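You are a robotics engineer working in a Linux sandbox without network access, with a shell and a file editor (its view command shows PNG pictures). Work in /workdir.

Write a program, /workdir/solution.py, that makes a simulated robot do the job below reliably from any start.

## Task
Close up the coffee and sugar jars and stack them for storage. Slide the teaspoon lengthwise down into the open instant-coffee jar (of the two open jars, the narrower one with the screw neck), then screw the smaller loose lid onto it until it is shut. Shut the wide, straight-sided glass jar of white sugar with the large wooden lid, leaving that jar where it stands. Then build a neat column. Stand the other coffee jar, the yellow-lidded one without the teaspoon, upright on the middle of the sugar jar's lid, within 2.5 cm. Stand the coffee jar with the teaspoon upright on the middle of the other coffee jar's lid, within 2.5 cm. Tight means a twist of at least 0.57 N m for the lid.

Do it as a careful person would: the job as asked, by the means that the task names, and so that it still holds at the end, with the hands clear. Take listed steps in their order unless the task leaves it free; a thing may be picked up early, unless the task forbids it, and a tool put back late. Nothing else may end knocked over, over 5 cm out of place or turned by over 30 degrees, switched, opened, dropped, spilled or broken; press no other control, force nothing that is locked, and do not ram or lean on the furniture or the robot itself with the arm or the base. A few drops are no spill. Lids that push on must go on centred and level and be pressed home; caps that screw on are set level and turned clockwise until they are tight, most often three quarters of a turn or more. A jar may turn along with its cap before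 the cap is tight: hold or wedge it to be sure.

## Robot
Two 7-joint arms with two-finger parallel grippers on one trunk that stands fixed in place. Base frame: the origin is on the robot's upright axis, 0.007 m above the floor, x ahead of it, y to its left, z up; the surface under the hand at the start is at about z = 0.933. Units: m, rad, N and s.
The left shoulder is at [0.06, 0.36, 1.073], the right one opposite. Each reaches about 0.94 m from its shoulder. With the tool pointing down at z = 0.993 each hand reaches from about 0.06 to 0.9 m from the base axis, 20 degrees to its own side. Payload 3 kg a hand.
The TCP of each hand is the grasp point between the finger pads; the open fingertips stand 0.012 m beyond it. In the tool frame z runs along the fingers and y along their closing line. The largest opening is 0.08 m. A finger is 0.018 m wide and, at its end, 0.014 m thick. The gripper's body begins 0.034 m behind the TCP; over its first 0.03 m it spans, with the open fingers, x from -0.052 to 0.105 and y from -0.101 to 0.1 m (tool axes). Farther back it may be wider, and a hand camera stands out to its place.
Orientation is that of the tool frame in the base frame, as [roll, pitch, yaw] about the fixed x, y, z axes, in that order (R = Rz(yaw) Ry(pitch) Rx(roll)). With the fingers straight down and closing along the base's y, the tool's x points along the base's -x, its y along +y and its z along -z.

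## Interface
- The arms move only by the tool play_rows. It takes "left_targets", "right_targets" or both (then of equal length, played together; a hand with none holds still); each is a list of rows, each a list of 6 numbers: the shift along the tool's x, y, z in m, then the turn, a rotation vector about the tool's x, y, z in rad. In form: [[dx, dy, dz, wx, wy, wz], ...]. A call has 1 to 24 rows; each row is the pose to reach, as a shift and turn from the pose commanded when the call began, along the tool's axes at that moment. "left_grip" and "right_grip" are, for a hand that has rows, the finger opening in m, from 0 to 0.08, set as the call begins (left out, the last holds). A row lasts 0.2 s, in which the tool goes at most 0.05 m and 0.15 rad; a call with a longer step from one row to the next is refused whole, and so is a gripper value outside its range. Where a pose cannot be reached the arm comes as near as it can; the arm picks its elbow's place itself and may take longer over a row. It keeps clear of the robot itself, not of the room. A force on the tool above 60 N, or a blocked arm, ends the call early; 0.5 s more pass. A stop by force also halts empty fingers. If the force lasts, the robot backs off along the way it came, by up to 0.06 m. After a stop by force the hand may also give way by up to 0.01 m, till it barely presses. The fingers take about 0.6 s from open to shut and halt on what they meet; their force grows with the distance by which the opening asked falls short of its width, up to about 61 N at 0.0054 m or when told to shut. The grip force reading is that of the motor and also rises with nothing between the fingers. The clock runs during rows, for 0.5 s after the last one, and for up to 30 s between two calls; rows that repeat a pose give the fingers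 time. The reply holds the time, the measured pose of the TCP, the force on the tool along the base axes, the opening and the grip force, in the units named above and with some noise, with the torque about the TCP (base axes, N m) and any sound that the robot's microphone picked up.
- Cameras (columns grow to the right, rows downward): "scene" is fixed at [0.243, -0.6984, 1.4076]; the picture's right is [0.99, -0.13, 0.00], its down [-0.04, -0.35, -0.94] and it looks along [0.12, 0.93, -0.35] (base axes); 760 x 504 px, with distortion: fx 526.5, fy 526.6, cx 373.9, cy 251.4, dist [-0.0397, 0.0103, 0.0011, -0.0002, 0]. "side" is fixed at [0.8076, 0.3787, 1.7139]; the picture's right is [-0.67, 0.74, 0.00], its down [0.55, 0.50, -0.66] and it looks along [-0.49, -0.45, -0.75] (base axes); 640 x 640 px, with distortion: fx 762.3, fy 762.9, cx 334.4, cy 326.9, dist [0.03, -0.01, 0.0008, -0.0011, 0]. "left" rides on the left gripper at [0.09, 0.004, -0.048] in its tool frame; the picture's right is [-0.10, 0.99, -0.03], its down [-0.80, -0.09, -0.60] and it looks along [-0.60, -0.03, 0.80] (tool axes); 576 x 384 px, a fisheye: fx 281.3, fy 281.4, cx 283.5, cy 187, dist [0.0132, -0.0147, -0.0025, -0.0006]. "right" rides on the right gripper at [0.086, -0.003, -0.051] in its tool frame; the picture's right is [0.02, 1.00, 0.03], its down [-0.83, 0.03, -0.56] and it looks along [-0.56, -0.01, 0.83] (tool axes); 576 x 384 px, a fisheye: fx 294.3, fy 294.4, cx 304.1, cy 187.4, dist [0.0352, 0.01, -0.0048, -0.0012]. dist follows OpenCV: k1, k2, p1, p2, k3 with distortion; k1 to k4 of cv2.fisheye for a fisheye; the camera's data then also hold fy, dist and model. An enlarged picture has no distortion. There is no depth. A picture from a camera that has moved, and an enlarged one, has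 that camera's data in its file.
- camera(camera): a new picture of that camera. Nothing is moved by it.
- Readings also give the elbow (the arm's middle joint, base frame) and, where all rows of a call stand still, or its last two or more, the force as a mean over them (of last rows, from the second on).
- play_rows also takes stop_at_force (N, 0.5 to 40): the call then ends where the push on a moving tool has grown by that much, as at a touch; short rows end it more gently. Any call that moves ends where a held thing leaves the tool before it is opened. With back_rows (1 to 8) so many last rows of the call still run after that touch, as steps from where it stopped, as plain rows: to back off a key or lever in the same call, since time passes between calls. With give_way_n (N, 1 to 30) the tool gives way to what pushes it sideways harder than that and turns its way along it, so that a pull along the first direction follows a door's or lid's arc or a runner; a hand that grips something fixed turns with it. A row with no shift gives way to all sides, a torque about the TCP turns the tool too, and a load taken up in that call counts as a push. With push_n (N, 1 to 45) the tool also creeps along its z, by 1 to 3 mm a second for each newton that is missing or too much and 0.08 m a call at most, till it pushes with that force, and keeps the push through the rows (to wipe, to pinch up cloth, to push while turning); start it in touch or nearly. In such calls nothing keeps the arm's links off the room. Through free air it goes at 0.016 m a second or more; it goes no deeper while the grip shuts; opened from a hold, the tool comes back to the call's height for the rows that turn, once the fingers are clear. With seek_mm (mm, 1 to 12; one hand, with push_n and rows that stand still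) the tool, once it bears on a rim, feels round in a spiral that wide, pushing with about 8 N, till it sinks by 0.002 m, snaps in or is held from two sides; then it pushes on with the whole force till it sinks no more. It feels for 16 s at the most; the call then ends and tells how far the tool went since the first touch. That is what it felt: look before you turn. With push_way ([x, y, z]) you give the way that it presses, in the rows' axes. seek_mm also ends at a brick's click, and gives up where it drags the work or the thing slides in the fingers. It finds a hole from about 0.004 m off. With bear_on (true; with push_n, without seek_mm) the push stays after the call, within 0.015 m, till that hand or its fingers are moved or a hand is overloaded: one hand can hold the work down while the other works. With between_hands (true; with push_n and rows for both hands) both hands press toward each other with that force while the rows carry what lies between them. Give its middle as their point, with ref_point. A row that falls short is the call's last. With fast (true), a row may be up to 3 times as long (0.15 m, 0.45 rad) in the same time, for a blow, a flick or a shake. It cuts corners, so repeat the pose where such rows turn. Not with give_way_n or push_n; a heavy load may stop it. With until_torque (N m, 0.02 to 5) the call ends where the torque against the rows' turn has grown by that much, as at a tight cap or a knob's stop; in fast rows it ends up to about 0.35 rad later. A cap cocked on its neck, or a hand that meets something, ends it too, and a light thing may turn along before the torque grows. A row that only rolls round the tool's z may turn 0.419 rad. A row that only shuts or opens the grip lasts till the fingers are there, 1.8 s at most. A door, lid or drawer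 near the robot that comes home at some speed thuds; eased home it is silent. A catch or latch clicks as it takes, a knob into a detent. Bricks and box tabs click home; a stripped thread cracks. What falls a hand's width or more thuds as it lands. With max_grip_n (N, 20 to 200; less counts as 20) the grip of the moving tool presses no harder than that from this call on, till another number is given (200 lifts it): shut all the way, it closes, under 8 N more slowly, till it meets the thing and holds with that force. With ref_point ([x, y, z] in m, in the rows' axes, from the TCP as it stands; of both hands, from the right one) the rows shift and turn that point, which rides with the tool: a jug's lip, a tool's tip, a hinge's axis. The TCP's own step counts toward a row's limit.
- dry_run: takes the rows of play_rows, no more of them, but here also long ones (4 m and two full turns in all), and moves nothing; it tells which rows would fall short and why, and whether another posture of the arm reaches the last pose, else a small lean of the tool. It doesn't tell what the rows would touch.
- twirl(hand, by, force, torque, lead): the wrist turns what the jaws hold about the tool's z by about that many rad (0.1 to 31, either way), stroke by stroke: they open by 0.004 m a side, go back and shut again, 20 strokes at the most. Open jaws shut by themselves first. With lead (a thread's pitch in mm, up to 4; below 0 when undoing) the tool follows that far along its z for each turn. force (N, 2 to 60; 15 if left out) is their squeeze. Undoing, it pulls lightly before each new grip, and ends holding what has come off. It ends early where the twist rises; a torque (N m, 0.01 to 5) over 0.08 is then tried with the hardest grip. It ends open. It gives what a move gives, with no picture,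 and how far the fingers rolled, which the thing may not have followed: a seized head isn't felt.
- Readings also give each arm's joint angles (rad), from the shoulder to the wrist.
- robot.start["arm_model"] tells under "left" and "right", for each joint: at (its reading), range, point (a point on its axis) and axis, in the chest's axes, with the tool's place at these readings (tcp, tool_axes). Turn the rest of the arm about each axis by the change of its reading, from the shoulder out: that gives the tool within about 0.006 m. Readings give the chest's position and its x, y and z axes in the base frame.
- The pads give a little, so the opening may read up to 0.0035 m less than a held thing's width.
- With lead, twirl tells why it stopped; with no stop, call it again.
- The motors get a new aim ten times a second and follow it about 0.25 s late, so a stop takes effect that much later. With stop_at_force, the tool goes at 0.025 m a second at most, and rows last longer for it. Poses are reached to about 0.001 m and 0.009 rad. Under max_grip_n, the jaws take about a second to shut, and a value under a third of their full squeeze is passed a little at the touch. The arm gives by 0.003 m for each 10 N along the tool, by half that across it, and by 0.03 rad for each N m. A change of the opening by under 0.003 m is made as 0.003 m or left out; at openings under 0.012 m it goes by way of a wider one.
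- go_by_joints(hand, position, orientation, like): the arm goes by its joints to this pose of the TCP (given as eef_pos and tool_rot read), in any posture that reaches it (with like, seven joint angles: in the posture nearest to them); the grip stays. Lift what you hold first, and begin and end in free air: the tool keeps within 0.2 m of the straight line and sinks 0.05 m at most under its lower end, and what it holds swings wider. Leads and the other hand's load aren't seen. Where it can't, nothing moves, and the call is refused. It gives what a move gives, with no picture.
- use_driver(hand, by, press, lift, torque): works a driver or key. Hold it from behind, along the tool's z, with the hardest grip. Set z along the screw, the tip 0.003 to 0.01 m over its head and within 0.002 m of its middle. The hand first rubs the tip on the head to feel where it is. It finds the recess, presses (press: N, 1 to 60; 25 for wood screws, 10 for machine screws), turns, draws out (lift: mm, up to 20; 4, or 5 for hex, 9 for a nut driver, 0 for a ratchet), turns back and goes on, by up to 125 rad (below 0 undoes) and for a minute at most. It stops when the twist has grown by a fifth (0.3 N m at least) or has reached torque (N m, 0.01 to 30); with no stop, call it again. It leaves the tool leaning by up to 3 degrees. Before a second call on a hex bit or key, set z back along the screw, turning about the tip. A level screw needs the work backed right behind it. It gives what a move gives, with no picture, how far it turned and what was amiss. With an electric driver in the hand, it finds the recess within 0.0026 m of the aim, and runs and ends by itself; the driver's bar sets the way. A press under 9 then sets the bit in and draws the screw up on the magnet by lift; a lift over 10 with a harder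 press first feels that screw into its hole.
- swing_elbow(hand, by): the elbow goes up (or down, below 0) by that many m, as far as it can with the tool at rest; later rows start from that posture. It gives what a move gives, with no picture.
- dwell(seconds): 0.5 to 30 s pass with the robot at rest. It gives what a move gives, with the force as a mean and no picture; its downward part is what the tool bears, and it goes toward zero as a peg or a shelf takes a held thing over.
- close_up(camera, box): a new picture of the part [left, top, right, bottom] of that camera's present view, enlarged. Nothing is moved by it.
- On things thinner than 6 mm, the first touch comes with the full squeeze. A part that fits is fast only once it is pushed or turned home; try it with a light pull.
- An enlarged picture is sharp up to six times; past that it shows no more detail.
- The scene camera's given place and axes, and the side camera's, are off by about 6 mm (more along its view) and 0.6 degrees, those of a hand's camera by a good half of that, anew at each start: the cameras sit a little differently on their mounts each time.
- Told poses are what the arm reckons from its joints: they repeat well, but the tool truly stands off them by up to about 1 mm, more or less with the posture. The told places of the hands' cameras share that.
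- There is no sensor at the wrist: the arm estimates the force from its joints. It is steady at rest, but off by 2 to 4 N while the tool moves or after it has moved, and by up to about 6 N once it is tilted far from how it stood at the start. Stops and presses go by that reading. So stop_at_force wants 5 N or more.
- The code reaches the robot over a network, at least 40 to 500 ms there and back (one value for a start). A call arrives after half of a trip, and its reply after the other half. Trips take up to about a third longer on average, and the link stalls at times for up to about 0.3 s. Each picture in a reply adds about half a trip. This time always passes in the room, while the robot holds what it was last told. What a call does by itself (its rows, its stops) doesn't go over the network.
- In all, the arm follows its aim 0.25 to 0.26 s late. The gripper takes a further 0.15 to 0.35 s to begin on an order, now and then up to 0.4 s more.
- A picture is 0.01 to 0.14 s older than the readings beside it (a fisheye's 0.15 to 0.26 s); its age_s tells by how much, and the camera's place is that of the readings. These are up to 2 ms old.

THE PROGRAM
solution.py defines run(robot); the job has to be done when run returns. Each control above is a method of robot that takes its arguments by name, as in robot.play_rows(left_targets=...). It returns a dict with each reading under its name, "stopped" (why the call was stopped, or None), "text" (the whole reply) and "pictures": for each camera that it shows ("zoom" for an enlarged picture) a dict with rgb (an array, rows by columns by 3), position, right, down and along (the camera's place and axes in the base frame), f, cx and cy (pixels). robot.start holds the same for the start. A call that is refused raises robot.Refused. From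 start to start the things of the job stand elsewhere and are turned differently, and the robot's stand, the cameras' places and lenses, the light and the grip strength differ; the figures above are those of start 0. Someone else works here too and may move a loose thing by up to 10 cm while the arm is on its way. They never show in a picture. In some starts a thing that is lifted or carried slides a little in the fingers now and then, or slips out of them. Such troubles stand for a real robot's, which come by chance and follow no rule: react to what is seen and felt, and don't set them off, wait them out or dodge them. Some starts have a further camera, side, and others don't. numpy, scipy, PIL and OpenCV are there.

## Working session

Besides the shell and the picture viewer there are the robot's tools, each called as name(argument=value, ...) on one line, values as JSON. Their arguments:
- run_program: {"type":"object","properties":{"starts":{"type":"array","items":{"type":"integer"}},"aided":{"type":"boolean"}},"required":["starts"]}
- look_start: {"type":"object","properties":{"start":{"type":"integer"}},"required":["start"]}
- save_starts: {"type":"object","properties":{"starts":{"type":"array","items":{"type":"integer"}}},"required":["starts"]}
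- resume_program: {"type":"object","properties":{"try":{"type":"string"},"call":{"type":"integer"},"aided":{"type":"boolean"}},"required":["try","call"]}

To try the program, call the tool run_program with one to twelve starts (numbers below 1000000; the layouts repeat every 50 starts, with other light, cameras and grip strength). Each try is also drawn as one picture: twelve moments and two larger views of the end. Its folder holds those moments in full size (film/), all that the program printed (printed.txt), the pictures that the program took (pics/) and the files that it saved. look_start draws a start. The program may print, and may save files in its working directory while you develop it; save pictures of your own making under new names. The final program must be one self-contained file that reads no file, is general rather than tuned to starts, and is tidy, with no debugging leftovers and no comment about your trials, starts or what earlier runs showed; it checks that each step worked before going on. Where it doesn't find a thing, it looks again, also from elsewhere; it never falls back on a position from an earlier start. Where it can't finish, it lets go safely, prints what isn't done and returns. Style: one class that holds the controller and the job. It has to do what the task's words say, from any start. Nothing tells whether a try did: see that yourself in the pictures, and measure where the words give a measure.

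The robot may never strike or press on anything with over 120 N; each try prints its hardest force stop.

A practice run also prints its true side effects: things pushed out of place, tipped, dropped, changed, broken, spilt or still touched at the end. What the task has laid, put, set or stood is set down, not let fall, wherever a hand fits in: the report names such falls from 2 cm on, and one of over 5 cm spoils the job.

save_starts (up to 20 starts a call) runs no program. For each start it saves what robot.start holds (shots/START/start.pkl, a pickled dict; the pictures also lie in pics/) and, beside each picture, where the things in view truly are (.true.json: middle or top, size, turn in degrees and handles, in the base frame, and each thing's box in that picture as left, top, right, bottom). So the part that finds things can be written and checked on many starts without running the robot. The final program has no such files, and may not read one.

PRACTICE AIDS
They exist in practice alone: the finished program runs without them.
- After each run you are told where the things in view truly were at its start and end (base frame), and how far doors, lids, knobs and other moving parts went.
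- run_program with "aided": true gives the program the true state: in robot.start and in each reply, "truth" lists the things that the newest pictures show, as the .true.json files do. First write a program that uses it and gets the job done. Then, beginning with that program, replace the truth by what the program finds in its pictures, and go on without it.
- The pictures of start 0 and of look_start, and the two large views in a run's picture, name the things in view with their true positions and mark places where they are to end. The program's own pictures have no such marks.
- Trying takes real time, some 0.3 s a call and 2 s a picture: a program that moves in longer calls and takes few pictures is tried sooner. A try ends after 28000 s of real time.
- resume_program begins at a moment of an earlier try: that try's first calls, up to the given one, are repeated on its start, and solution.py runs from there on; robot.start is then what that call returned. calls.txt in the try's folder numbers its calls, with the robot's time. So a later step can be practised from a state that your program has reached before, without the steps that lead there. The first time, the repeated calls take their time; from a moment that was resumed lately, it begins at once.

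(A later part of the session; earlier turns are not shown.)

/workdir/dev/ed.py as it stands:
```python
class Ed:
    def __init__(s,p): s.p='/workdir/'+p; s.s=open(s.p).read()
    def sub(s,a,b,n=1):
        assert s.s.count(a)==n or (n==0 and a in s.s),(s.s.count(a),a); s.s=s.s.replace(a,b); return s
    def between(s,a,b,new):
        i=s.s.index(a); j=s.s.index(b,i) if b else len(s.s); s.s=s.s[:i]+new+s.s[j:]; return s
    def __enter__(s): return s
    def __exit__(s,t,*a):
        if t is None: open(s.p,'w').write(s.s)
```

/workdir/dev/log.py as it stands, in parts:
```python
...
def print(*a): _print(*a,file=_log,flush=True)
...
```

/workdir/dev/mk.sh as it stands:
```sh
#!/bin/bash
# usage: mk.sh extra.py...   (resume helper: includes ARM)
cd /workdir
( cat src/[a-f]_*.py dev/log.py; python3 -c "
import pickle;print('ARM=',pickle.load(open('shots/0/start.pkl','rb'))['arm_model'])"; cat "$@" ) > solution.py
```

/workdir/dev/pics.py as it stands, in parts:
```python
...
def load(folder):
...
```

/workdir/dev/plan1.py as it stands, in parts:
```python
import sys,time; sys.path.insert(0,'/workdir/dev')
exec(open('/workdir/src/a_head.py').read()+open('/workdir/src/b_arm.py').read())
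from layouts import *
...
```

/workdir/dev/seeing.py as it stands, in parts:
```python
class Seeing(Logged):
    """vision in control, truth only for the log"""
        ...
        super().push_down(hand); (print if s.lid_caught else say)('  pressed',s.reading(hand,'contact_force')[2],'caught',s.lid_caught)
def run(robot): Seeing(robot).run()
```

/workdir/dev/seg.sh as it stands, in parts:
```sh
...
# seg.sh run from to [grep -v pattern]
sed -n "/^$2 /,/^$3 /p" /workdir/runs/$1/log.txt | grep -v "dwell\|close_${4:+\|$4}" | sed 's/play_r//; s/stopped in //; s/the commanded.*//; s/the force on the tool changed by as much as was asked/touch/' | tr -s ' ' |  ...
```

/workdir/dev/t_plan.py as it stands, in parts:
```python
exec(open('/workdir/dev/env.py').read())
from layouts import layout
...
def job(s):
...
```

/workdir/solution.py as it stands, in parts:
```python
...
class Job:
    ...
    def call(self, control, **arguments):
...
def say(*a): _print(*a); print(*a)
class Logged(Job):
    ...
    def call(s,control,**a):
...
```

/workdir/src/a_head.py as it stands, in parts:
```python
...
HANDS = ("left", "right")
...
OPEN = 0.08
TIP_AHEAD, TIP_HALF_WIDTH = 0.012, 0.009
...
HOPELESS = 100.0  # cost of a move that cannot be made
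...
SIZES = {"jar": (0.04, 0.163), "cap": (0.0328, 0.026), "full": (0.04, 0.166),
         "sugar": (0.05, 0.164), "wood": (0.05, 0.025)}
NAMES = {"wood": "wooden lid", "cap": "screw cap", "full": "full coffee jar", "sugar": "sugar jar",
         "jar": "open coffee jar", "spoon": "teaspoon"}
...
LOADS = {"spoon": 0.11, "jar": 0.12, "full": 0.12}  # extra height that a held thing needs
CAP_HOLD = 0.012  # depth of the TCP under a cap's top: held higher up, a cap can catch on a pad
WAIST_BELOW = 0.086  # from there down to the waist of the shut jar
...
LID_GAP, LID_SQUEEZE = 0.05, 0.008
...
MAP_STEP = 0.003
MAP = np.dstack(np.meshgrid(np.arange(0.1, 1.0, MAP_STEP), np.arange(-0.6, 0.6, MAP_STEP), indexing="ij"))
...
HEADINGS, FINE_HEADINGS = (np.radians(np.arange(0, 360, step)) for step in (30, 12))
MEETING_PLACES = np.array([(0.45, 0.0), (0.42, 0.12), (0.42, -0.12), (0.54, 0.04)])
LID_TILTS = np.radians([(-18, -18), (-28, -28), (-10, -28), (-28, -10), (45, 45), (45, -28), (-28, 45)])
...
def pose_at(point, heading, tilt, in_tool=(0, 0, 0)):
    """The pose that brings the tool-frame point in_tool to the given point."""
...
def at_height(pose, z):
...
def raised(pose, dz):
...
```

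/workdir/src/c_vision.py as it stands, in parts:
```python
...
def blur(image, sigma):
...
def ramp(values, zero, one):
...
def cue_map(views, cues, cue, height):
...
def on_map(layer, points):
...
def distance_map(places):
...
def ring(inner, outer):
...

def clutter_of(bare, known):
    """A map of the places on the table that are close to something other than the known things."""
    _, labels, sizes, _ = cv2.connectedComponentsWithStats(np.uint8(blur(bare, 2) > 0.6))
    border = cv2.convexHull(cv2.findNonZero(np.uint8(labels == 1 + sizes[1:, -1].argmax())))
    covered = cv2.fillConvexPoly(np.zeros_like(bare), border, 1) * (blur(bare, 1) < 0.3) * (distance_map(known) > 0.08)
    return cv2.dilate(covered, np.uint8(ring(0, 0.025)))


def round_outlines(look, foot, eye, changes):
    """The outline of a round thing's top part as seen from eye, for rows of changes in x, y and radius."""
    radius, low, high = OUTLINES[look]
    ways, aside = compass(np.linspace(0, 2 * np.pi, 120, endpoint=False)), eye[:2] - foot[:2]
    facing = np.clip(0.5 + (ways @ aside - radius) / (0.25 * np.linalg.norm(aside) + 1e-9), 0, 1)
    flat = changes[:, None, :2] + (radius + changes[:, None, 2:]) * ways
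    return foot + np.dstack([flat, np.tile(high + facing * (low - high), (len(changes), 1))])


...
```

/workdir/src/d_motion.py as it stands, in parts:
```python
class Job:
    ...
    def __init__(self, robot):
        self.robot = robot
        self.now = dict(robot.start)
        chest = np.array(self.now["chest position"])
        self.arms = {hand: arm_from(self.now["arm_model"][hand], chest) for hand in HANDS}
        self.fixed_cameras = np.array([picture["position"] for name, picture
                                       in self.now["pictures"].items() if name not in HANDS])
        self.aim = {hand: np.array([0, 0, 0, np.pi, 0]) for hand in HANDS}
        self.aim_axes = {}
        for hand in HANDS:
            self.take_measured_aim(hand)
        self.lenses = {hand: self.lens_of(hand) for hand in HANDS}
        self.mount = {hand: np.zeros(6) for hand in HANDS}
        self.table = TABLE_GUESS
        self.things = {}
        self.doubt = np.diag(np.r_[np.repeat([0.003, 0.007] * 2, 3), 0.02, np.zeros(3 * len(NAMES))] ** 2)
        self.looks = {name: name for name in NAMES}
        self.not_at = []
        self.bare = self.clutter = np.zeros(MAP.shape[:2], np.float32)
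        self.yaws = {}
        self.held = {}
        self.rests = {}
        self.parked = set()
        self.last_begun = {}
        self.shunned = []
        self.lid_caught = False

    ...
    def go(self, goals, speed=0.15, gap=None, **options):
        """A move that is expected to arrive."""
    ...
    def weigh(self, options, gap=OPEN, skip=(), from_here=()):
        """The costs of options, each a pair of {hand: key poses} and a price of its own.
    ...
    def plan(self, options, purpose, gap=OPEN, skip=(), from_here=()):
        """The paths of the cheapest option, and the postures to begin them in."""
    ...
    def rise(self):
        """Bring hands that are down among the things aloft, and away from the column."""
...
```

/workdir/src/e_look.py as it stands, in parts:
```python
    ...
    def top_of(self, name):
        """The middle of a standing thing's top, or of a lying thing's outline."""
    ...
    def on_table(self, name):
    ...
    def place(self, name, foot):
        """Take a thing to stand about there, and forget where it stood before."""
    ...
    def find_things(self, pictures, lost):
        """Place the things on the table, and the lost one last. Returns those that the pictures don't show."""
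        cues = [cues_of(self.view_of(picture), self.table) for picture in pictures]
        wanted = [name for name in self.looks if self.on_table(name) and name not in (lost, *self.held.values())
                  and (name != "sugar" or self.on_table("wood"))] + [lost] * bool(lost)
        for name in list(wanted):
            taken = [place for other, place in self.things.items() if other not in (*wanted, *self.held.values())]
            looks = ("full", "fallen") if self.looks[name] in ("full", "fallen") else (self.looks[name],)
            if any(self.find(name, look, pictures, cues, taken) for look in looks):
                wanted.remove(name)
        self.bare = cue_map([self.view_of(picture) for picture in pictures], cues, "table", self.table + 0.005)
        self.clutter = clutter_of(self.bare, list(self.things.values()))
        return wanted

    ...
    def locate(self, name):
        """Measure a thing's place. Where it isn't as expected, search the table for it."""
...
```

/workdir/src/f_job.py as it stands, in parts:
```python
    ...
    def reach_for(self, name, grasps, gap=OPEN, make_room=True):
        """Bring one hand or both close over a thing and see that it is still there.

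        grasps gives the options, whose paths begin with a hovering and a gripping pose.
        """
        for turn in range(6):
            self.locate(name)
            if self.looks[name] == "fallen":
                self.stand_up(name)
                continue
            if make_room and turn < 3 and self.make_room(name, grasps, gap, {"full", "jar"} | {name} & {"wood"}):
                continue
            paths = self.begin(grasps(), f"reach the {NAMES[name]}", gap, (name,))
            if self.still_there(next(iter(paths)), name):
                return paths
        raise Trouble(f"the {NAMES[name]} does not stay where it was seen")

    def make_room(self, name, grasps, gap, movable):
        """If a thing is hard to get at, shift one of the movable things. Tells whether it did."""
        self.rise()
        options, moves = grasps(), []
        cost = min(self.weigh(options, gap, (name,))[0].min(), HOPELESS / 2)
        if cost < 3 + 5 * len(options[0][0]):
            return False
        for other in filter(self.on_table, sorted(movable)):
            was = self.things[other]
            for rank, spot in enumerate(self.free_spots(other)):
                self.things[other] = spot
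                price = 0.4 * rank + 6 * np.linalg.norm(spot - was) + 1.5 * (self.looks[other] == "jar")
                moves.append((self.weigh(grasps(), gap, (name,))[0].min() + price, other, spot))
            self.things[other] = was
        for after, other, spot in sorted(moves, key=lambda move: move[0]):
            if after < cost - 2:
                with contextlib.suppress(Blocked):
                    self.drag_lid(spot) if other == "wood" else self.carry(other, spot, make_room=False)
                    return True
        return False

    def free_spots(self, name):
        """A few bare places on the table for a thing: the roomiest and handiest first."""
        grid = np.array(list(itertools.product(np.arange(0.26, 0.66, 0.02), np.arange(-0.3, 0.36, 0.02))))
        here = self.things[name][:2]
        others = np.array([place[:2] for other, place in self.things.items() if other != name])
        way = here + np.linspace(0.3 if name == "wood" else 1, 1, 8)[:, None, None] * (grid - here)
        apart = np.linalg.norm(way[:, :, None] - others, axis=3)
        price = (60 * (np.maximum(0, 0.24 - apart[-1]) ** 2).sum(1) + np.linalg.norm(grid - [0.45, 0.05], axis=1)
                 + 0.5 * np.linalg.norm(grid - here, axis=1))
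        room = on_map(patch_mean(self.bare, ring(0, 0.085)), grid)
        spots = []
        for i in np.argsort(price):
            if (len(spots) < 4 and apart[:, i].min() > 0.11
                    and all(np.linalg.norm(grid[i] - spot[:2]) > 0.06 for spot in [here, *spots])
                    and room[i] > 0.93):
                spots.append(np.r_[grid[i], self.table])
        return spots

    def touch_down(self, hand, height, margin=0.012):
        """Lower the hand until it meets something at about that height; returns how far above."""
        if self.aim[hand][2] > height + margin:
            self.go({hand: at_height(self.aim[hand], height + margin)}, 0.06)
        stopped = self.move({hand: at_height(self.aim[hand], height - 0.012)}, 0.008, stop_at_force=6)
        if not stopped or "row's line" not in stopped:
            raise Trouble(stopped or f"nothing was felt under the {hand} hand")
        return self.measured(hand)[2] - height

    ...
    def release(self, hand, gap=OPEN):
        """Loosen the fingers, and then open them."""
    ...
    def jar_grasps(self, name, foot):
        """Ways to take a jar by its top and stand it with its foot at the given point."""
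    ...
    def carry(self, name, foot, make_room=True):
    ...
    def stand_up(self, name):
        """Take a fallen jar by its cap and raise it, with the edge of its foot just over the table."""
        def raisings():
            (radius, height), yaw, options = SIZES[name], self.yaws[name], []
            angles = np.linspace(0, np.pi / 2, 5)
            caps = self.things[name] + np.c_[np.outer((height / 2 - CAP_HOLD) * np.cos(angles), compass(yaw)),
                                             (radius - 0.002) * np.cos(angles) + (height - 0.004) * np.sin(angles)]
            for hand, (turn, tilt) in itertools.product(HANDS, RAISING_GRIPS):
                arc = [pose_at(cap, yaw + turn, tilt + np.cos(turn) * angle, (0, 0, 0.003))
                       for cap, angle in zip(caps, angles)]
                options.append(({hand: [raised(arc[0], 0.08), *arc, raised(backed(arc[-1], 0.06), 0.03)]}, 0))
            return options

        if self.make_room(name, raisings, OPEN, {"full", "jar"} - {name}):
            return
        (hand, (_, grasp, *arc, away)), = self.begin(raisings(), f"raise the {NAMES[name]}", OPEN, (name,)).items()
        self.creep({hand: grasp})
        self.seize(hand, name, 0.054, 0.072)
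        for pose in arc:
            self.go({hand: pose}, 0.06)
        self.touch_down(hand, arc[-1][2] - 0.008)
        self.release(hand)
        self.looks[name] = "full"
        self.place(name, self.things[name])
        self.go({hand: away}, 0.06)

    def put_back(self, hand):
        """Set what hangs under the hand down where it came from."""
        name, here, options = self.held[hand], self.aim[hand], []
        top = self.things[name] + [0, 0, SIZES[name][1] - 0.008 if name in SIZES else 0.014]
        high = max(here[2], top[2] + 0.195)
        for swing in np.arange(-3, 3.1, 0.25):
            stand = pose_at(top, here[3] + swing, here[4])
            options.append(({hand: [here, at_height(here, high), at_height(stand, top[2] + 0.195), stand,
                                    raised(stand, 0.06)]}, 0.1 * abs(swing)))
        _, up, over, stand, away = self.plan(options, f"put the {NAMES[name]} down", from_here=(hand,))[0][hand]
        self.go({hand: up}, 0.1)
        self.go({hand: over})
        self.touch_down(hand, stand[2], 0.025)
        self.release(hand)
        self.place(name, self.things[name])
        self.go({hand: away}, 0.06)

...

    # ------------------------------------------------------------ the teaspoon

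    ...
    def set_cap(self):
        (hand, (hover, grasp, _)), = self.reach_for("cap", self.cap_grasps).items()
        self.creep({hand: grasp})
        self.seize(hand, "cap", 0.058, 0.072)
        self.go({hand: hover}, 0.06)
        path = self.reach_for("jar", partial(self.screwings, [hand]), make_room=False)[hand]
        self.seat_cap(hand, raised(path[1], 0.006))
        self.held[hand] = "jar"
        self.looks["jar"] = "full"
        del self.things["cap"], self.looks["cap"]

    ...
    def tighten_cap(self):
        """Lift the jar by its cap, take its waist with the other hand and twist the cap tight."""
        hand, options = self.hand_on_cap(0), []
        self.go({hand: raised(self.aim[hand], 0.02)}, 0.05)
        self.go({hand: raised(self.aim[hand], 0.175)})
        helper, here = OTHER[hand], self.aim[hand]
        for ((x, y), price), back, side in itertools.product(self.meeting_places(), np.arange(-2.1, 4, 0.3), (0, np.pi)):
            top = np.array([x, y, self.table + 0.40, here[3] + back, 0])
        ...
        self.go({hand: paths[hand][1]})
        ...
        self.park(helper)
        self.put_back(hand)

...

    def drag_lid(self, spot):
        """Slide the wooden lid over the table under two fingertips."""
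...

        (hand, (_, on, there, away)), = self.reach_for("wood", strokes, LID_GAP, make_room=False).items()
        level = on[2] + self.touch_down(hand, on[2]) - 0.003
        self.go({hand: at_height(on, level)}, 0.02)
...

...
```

```bash
cd /workdir && cat > /tmp/e.py <<'EOF'
import sys; sys.path.insert(0,'/workdir/dev')
from ed import Ed
with Ed('src/c_vision.py') as e:
    e.between('def clutter_of(','def round_outlines','''def table_maps(bare, known):
    """Maps of how much room there is on the table around each place, leaving aside the known
    things, and of the places that are close to other things."""
    _, labels, sizes, _ = cv2.connectedComponentsWithStats(np.uint8(blur(bare, 2) > 0.6))
    border = cv2.convexHull(cv2.findNonZero(np.uint8(labels == 1 + sizes[1:, -1].argmax())))
    top = cv2.fillConvexPoly(np.zeros_like(bare), border, 1)
    covered = top * (blur(bare, 1) < 0.3) * (distance_map(known) > 0.08)
    return (MAP_STEP * cv2.distanceTransform(np.uint8(top - covered), cv2.DIST_L2, 5),
            cv2.dilate(covered, np.uint8(ring(0, 0.025))))


''')
with Ed('src/d_motion.py') as e:
    e.sub('self.bare = self.clutter =','self.room = self.clutter =')
with Ed('src/e_look.py') as e:
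    e.sub('''        self.bare = cue_map(''','''        bare = cue_map(''')
    e.sub('''self.clutter = clutter_of(self.bare, list(self.things.values()))''','''self.room, self.clutter = table_maps(bare, list(self.things.values()))''')
with Ed('src/a_head.py') as e:
    e.sub('MEETING_PLACES =','''SPOTS = np.array(list(itertools.product(np.arange(0.24, 0.7, 0.02), np.arange(-0.4, 0.42, 0.02))))
MEETING_PLACES =''')
with Ed('src/f_job.py') as e:
    e.sub('''        for turn in range(6):
            self.locate(name)''','''        for turn in range(7):
            self.locate(name)''')
    e.sub('''            if make_room and turn < 3 and self.make_room(name, grasps, gap, {"full", "jar"} | {name} & {"wood"}):''',
          '''            if make_room and turn < 4 and self.make_room(name, grasps, gap, ["jar", "full"] + [name] * (name == "wood")):''')
    e.between('    def make_room(','    def touch_down','''    def make_room(self, name, grasps, gap, movable):
        """If a thing is hard to get at, shift one of the movable things. Tells whether it did."""
        self.rise()
        _, shifts = self.best_shifts([other for other in movable if self.on_table(other)],
                                     lambda: self.weigh(grasps(), gap, (name,))[0].min(), HOPELESS / 2)
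        for other, spot in shifts[:1]:
            self.drag_lid(spot) if other == "wood" else self.carry(other, spot, make_room=False)
        return bool(shifts)

    def best_shifts(self, movable, cost_of, limit):
        """The least cost, up to a limit, of shifting the movable things in turn and going on; and those shifts."""
        if not movable:
            return min(cost_of(), limit), []
        name, was = movable[0], self.things[movable[0]]
        best, shifts = self.best_shifts(movable[1:], cost_of, limit)
        for spot in self.free_spots(name)[:10 if name == "wood" else 2]:
            price = SHIFT_PRICES[self.looks[name]] + 6 * np.linalg.norm(spot - was)
            if price + 1 < best:
                options = self.lid_strokes(spot) if name == "wood" else self.jar_grasps(name, spot)
                price += 0.5 * self.weigh(options, OPEN, (name,))[0].min()
            if price + 1 < best:
                self.things[name] = spot
                cost, later = self.best_shifts(movable[1:], cost_of, best - price)
                self.things[name] = was
                if price + cost < best - 0.01:
                    best, shifts = price + cost, [(name, spot), *later]
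        return best, shifts

    def free_spots(self, name):
        """Bare places on the table for a thing: the roomiest and handiest first."""
        here, slides = self.things[name][:2], name == "wood"
        others = np.array([place[:2] for other, place in self.things.items() if other != name])
        way = here + np.linspace(0.3 if slides else 1, 1, 8)[:, None, None] * (SPOTS - here)
        apart = np.linalg.norm(way[:, :, None] - others, axis=3)
        price = (3 * (ramp(apart[-1], 0.24 if slides else 0.4, 0) ** 2).sum(1) + ramp(on_map(self.room, SPOTS), 0.1, -0.1)
                 + np.linalg.norm(SPOTS - [0.45, 0.05], axis=1) + 0.5 * np.linalg.norm(SPOTS - here, axis=1))
        free = (apart.min((0, 2)) > 0.11) & (on_map(self.room, way).min(0) > (0.045 if slides else 0.07))
        spots = []
        for spot in SPOTS[free][price[free].argsort()]:
            if all(np.linalg.norm(spot - other[:2]) > 0.05 for other in [here, *spots]):
                spots.append(np.r_[spot, self.table])
        return spots

''')
    e.sub('''OPEN, {"full", "jar"} - {name}):''','''OPEN, list({"full", "jar"} - {name})):''')
    e.between('    def put_back(','    # ------------------------------------------------------------ the teaspoon','''    def put_down(self, hand):
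        """Set what hangs under the hand on the table: where it came from, or a jar where it leaves more room."""
        name, here, options = self.held[hand], self.aim[hand], []
        spots = self.free_spots(name)[:3 * (name == "jar")] + [self.things[name]]
        hold = np.array([0, 0, SIZES[name][1] - 0.008 if name in SIZES else 0.014])
        for (rank, spot), swing in itertools.product(enumerate(spots), np.arange(-3, 3.1, 0.25)):
            stand = pose_at(spot + hold, here[3] + swing, here[4])
            over = raised(stand, 0.195)
            options.append(({hand: [here, at_height(here, max(here[2], over[2])), over, stand, raised(stand, 0.06)]},
                            0.5 * rank + 0.1 * abs(swing)))
        _, up, over, stand, away = self.plan(options, f"put the {NAMES[name]} down", from_here=(hand,))[0][hand]
        self.go({hand: up}, 0.1)
        self.go({hand: over})
        self.place(name, stand[:3] - hold)
        self.touch_down(hand, stand[2], 0.025)
        self.release(hand)
        self.go({hand: away}, 0.06)

    def meeting_places(self):
        """Places for the hands to meet, each with a price that is low over bare table."""
        return zip(MEETING_PLACES, 2 * ramp(on_map(self.room, MEETING_PLACES), 0.1, 0))

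''')
    e.sub('self.put_back(hand)','self.put_down(hand)',2)
    e.between('    def drag_lid(','        level = on[2]','''    def lid_strokes(self, spot):
        keys = [(self.things["wood"], 0.06), (self.things["wood"], 0), (spot, 0), (spot, 0.06)]
        return [({hand: [pose_at([*place[:2], self.top_of("wood")[2] + up], heading, tilt,
                                 (-np.sign(tilt) * TIP_HALF_WIDTH, 0, TIP_AHEAD)) for place, up in keys]}, 2 * abs(tilt))
                for hand, heading, tilt in itertools.product(HANDS, FINE_HEADINGS, (0, 0.5))]

    def drag_lid(self, spot):
        """Slide the wooden lid over the table under two fingertips."""
        paths = self.reach_for("wood", partial(self.lid_strokes, spot), LID_GAP, make_room=False)
        (hand, (_, on, there, away)), = paths.items()
''')
with Ed('src/a_head.py') as e:
    e.sub('LOADS =','SHIFT_PRICES = {"wood": 4, "full": 6, "jar": 7, "fallen": HOPELESS}  # what moving a thing aside has to save\nLOADS =')
EOF
python3 /tmp/e.py
cat > dev/t_room.py <<'EOF'
exec(open('/workdir/dev/t_plan.py').read().split("if __name__")[0])
import time
B=pickle.load(open('dev/bare.pkl','rb'))
def setup(s):
    j=job(s); x0=min(v[0] for v in j.things.values())
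    bare=B.get(str(s),B.get(f'o{s}'))
    if bare is None: bare=np.float32((MAP[...,0]>x0-0.06)&(MAP[...,1]>j.things['sugar'][1]-0.12)&(MAP[...,0]<j.things['full'][0]+0.13))
    j.room,j.clutter=table_maps(bare,list(j.things.values())); return j
def show(r): return '%.0f'%r[0]+''.join(f' {k}>{v[0]:.2f},{v[1]:.2f}' for k,v in r[1])
if __name__=='__main__':
  for s in map(int,sys.argv[1:]):
    j=setup(s); t=time.time(); out=[]
    def room(name,grasps,gap,mov):
        r=j.best_shifts(mov,lambda:j.weigh(grasps(),gap,(name,))[0].min(),50); out.append(name[:2]+' '+show(r))
        for k,v in r[1]: j.things[k]=v
    room('spoon',j.spoon_grasps,0.035,['jar','full']); j.things.pop('spoon')
    if 'cap' in j.things: room('cap',j.cap_grasps,OPEN,['jar','full']); j.things.pop('cap')
    j.looks['jar']='full'; j.things['jar']=j.free_spots('jar')[0]; out.append('(%.2f,%.2f)'%tuple(j.things['jar'][:2]))
    room('wood',j.lid_grasps,LID_GAP,['jar','full','wood']); j.things['wood']=j.top_of('sugar')-[0,0,0.009]
    room('full',lambda:j.jar_grasps('full',j.top_of('wood')),OPEN,['jar','full']); j.things['full']=j.top_of('wood')
    room('jar',lambda:j.jar_grasps('jar',j.top_of('full')),OPEN,['jar'])
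    print(s,' | '.join(out),'%.0fs'%(time.time()-t),flush=True)
EOF
export OMP_NUM_THREADS=1; time (python3 dev/t_room.py $(seq 0 19) > /tmp/a.txt 2>&1 & python3 dev/t_room.py $(seq 20 39) > /tmp/b.txt 2>&1; wait); cat /tmp/a.txt /tmp/b.txt
```

```text
0 sp 5 | (0.36,0.40) | wo 3 | fu 1 | ja 2 4s
1 sp 3 | ca 2 | (0.36,0.28) | wo 6 wood>0.36,-0.06 | fu 0 | ja 2 16s
2 sp 10 | (0.36,0.34) | wo 1 | fu 0 | ja 3 9s
3 sp 1 | ca 2 | (0.38,0.22) | wo 10 | fu 1 | ja 2 20s
4 sp 2 | ca 7 | (0.44,0.30) | wo 6 | fu 1 | ja 3 9s
5 sp 10 jar>0.34,0.40 | ca 1 | (0.38,0.26) | wo 5 | fu 0 | ja 2 7s
6 sp 1 | (0.28,0.32) | wo 14 wood>0.32,-0.28 | fu 0 | ja 2 34s
7 sp 4 | ca 4 | (0.26,0.38) | wo 15 wood>0.42,-0.30 | fu 0 | ja 2 52s
8 sp 1 | (0.36,0.36) | wo 6 wood>0.34,-0.30 | fu 0 | ja 2 17s
9 sp 1 | (0.46,0.28) | wo 7 | fu 1 | ja 2 5s
10 sp 1 | ca 8 | (0.28,0.26) | wo 13 wood>0.50,0.28 | fu 0 | ja 2 57s
11 sp 3 | (0.54,0.34) | wo 10 wood>0.64,0.00 | fu 2 | ja 9 jar>0.58,0.12 27s
12 sp 10 | ca 5 | (0.32,0.38) | wo 5 | fu 1 | ja 2 4s
13 sp 2 | (0.50,0.22) | wo 17 wood>0.58,-0.32 | fu 1 | ja 2 81s
14 sp 5 | (0.32,0.30) | wo 8 | fu 0 | ja 2 23s
15 sp 2 | ca 1 | (0.36,0.24) | wo 13 wood>0.54,0.14 | fu 0 | ja 2 37s
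16 sp 2 | (0.28,0.30) | wo 9 wood>0.38,0.00 | fu 1 | ja 2 26s
17 sp 1 | (0.38,0.30) | wo 7 wood>0.36,0.02 | fu 0 | ja 2 17s
18 sp 4 | ca 2 | (0.26,0.40) | wo 9 | fu 0 | ja 1 20s
19 sp 1 | (0.30,0.26) | wo 10 wood>0.28,-0.04 | fu 0 | ja 2 23s
20 sp 5 | (0.34,0.28) | wo 8 wood>0.36,0.00 | fu 0 | ja 2 26s
21 sp 0 | (0.44,0.30) | wo 1 | fu 2 | ja 2 3s
22 sp 2 | ca 9 jar>0.36,0.40 | (0.36,0.34) | wo 4 | fu 0 | ja 2 8s
23 sp 2 | ca 3 | (0.32,0.38) | wo 2 | fu 0 | ja 2 4s
24 sp 3 | (0.56,0.26) | wo 9 wood>0.54,-0.32 | fu 5 | ja 2 20s
25 sp 2 | ca 8 | (0.32,0.38) | wo 2 | fu 1 | ja 2 4s
26 sp 2 | (0.36,0.30) | wo 6 wood>0.36,-0.14 | fu 0 | ja 2 10s
27 sp 5 | ca 6 | (0.26,0.36) | wo 9 wood>0.32,0.04 | fu 0 | ja 2 23s
28 sp 3 | ca 0 | (0.32,0.26) | wo 3 | fu 1 | ja 2 4s
29 sp 10 | ca 0 | (0.32,0.36) | wo 8 wood>0.34,0.06 | fu 1 | ja 2 29s
30 sp 1 | ca 4 | (0.34,0.34) | wo 6 wood>0.42,-0.08 | fu 1 | ja 4 15s
31 sp 1 | (0.34,0.28) | wo 4 | fu 0 | ja 2 3s
32 sp 1 | ca 1 | (0.40,0.30) | wo 1 | fu 0 | ja 2 4s
33 sp 0 | (0.34,0.34) | wo 2 | fu 1 | ja 2 3s
34 sp 2 | (0.36,0.34) | wo 3 | fu 1 | ja 2 3s
35 sp 1 | ca 1 | (0.34,0.16) | wo 9 wood>0.56,0.20 | fu 0 | ja 1 25s
36 sp 2 | (0.30,0.28) | wo 8 wood>0.36,0.10 | fu 0 | ja 2 22s
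37 sp 2 | ca 13 | (0.28,0.38) | wo 5 | fu 1 | ja 2 10s
38 sp 1 | (0.38,0.32) | wo 1 | fu 0 | ja 2 3s
39 sp 0 | (0.38,0.24) | wo 8 wood>0.36,-0.06 | fu 0 | ja 2 21s
real	8m8.706s
user	12m1.051s
sys	0m2.047s
```

```bash
cd /workdir && for r in runs/03[2-6]_*; do if grep -q "pop" $r/log.txt 2>/dev/null; then echo "== $r"; grep -B4 -A5 "pop" $r/log.txt | grep -v "spoon\|~ cap\|^ *[0-9]* heard" | sed 's/play_r//; s/stopped in //; s/the commanded.*\[/[/; s/the force on the tool changed by as much as was asked/touch/' | tr -s ' ' | cut -c1-210 | head -12; fi; done | head -70
```

```text
== runs/032_start6
317 630s r [ 0.4487 -0.1538 1.4745] h30 t45 F[-2.1 1.7 -6. ] Tz -0.26 g 0.0647 
 ~ jar [ 0.451 -0.152 1.399] yaw -45 tilt 0 z [1.317 1.481] in r [-51. -0. 55.]
318 633s r [ 0.4481 -0.1541 1.4494] h30 t45 F[-1. 0.9 -8.5] Tz -0.04 g 0.0647 STOP row 12 (right hand): touch; ['heard: pop']
 ~ wood [ 0.45 -0.155 1.113] yaw -80 tilt 0 z [1.101 1.126]
 ~ jar [ 0.45 -0.152 1.374] yaw -45 tilt 0 z [1.292 1.456] in r [-51. -1. 55.]
 ~ full [ 0.451 -0.152 1.207] yaw 20 tilt 0 z [1.126 1.289]
== runs/032_start7
316 671s r [ 0.4394 -0.0847 1.4637] h20 t25 F[-1.6 -2.2 -5. ] Tz 0.15 g 0.0653 
 ~ jar [ 0.44 -0.084 1.388] yaw 88 tilt 0 z [1.306 1.469] in r [-31. -0. 69.]
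317 674s r [ 0.4386 -0.0849 1.4391] h20 t25 F[-2.5 -2.4 -3.5] Tz 0.16 g 0.0653 STOP row 12 (right hand): touch; ['heard: pop']
 ~ wood [ 0.44 -0.085 1.102] yaw -88 tilt 0 z [1.09 1.115]
 ~ jar [ 0.439 -0.084 1.363] yaw 88 tilt 0 z [1.281 1.445] in r [-32. -1. 69.]
== runs/032_start8
383 723s r [ 0.5618 -0.1269 1.4658] h30 t25 F[ 0.1 1.5 -5.1] Tz 0.13 g 0.0649 
 ~ jar [ 0.564 -0.126 1.389] yaw 43 tilt 0 z [1.308 1.471] in r [-30. 1. 71.]
384 726s r [ 0.5613 -0.1275 1.4414] h30 t25 F[ 0.8 2. -4.9] Tz 0.15 g 0.0649 STOP row 12 (right hand): touch; ['heard: pop']
 ~ jar [ 0.564 -0.127 1.365] yaw 43 tilt 0 z [1.283 1.447] in r [-30. 1. 70.]
 ~ full [ 0.563 -0.127 1.198] yaw -71 tilt 0 z [1.117 1.28 ]
== runs/035_start10
 ~ jar [ 0.364 -0.269 1.383] yaw -73 tilt 0 z [1.301 1.465] in r [-30. -0. 67.]
322 639s r [ 0.3636 -0.2685 1.4369] h20 t25 F[ 0.6 -0.7 -2. ] Tz 0.16 g 0.0595 
 ~ jar [ 0.364 -0.269 1.364] yaw -73 tilt 0 z [1.282 1.445] in r [-31. 0. 66.]
323 641s r [ 0.3624 -0.2686 1.4306] h20 t25 F[ 0. -0.7 -2.3] Tz 0.15 g 0.0595 STOP row 7 (right hand): touch; ['heard: pop']
 ~ jar [ 0.364 -0.269 1.357] yaw -73 tilt 0 z [1.276 1.439] in r [-30. 1. 67.]
324 642s r [ 0.3624 -0.2686 1.4309] h20 t25 F[ 0. -0.9 1.5] Tz 0.06 g 0.0645 ['heard: snap']
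325 644s r [ 0.3624 -0.2686 1.4308] h20 t25 F[ 0.1 -0.9 1.5] Tz 0.07 g 0.0796 
326 646s r [ 0.3392 -0.277 1.5148] h20 t25 F[ 1. -2. 1.4] Tz -0.1 g 0.0796 
== runs/036_start12
424 781s r [ 0.5003 -0.1278 1.4601] h30 t45 F[-0.2 0.5 -2.6] Tz 0.01 g 0.0646 
 ~ jar [ 0.503 -0.126 1.383] yaw -100 tilt 0 z [1.301 1.464] in r [-52. -0. 57.]
425 783s r [ 0.5001 -0.1277 1.4545] h30 t45 F[-0.8 0.3 -3.4] Tz 0.0 g 0.0646 STOP row 7 (right hand): touch; ['heard: pop']
 ~ wood [ 0.503 -0.127 1.116] yaw -87 tilt 0 z [1.104 1.129]
 ~ jar [ 0.503 -0.126 1.377] yaw -100 tilt 0 z [1.295 1.459] in r [-52. 0. 57.]
426 785s r [ 0.5 -0.1276 1.4548] h30 t45 F[-1.3 -0.4 -0.1] Tz -0.02 g 0.0697 ['heard: snap']
== runs/036_start19
304 700s r [ 0.3329 -0.3335 1.4524] h20 t25 F[ 2.8 -0.1 -4.3] Tz 0.24 g 0.064 
 ~ jar [ 0.333 -0.332 1.377] yaw 10 tilt 1 z [1.295 1.459] in r [-31. -1. 69.]
305 703s r [ 0.3332 -0.3335 1.446 ] h20 t25 F[ 0.9 -0.4 -3. ] Tz 0.2 g 0.064 STOP row 7 (right hand): touch; ['heard: pop']
 ~ wood [ 0.335 -0.333 1.11 ] yaw -94 tilt 0 z [1.097 1.123]
 ~ jar [ 0.334 -0.332 1.371] yaw 10 tilt 1 z [1.289 1.453] in r [-30. -1. 69.]
 ~ full [ 0.335 -0.334 1.204] yaw -79 tilt 0 z [1.123 1.286]
```

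```bash
cd /workdir && cat > /tmp/e.py <<'EOF'
import sys; sys.path.insert(0,'/workdir/dev')
from ed import Ed
with Ed('src/f_job.py') as e:
    e.sub('0.058, 0.072)','*CAP_WIDTHS)',3)
with Ed('src/a_head.py') as e:
    e.sub('CAP_HOLD =','CAP_WIDTHS = (0.061, 0.072)  # what the fingers read on a cap; the bare neck is narrower\nCAP_HOLD =')
with Ed('dev/seeing.py') as e:
    e.sub('def run(robot): Seeing(robot).run()','''    def carry(s,name,foot,make_room=True):
        if not make_room: say('  shift',s.n,name,foot[:2])
        super().carry(name,foot,make_room)
    def report(s):
        for c in ('scene','side'):
            with contextlib.suppress(s.robot.Refused): s.call('camera',camera=c)
        t=s.tr; d=lambda a,b: ((t[a][:3]-t[b][:3])*1000).round(0).astype(int).tolist() if a in t and b in t else None
        say('END',s.n,'caught',s.lid_caught,'wood',d('wood','sugar'),'full',d('full','wood'),'jar',d('jar','full'),'cap',d('cap','jar'),'spoon',d('spoon','jar'),'cpu %.0f'%(time.process_time()-s.t0))
def run(robot):
    j=Seeing(robot); j.run(); j.report()''')
EOF
python3 /tmp/e.py && dev/mk.sh dev/seeing.py && python3 -m py_compile solution.py && echo ok
```

```text
ok
```

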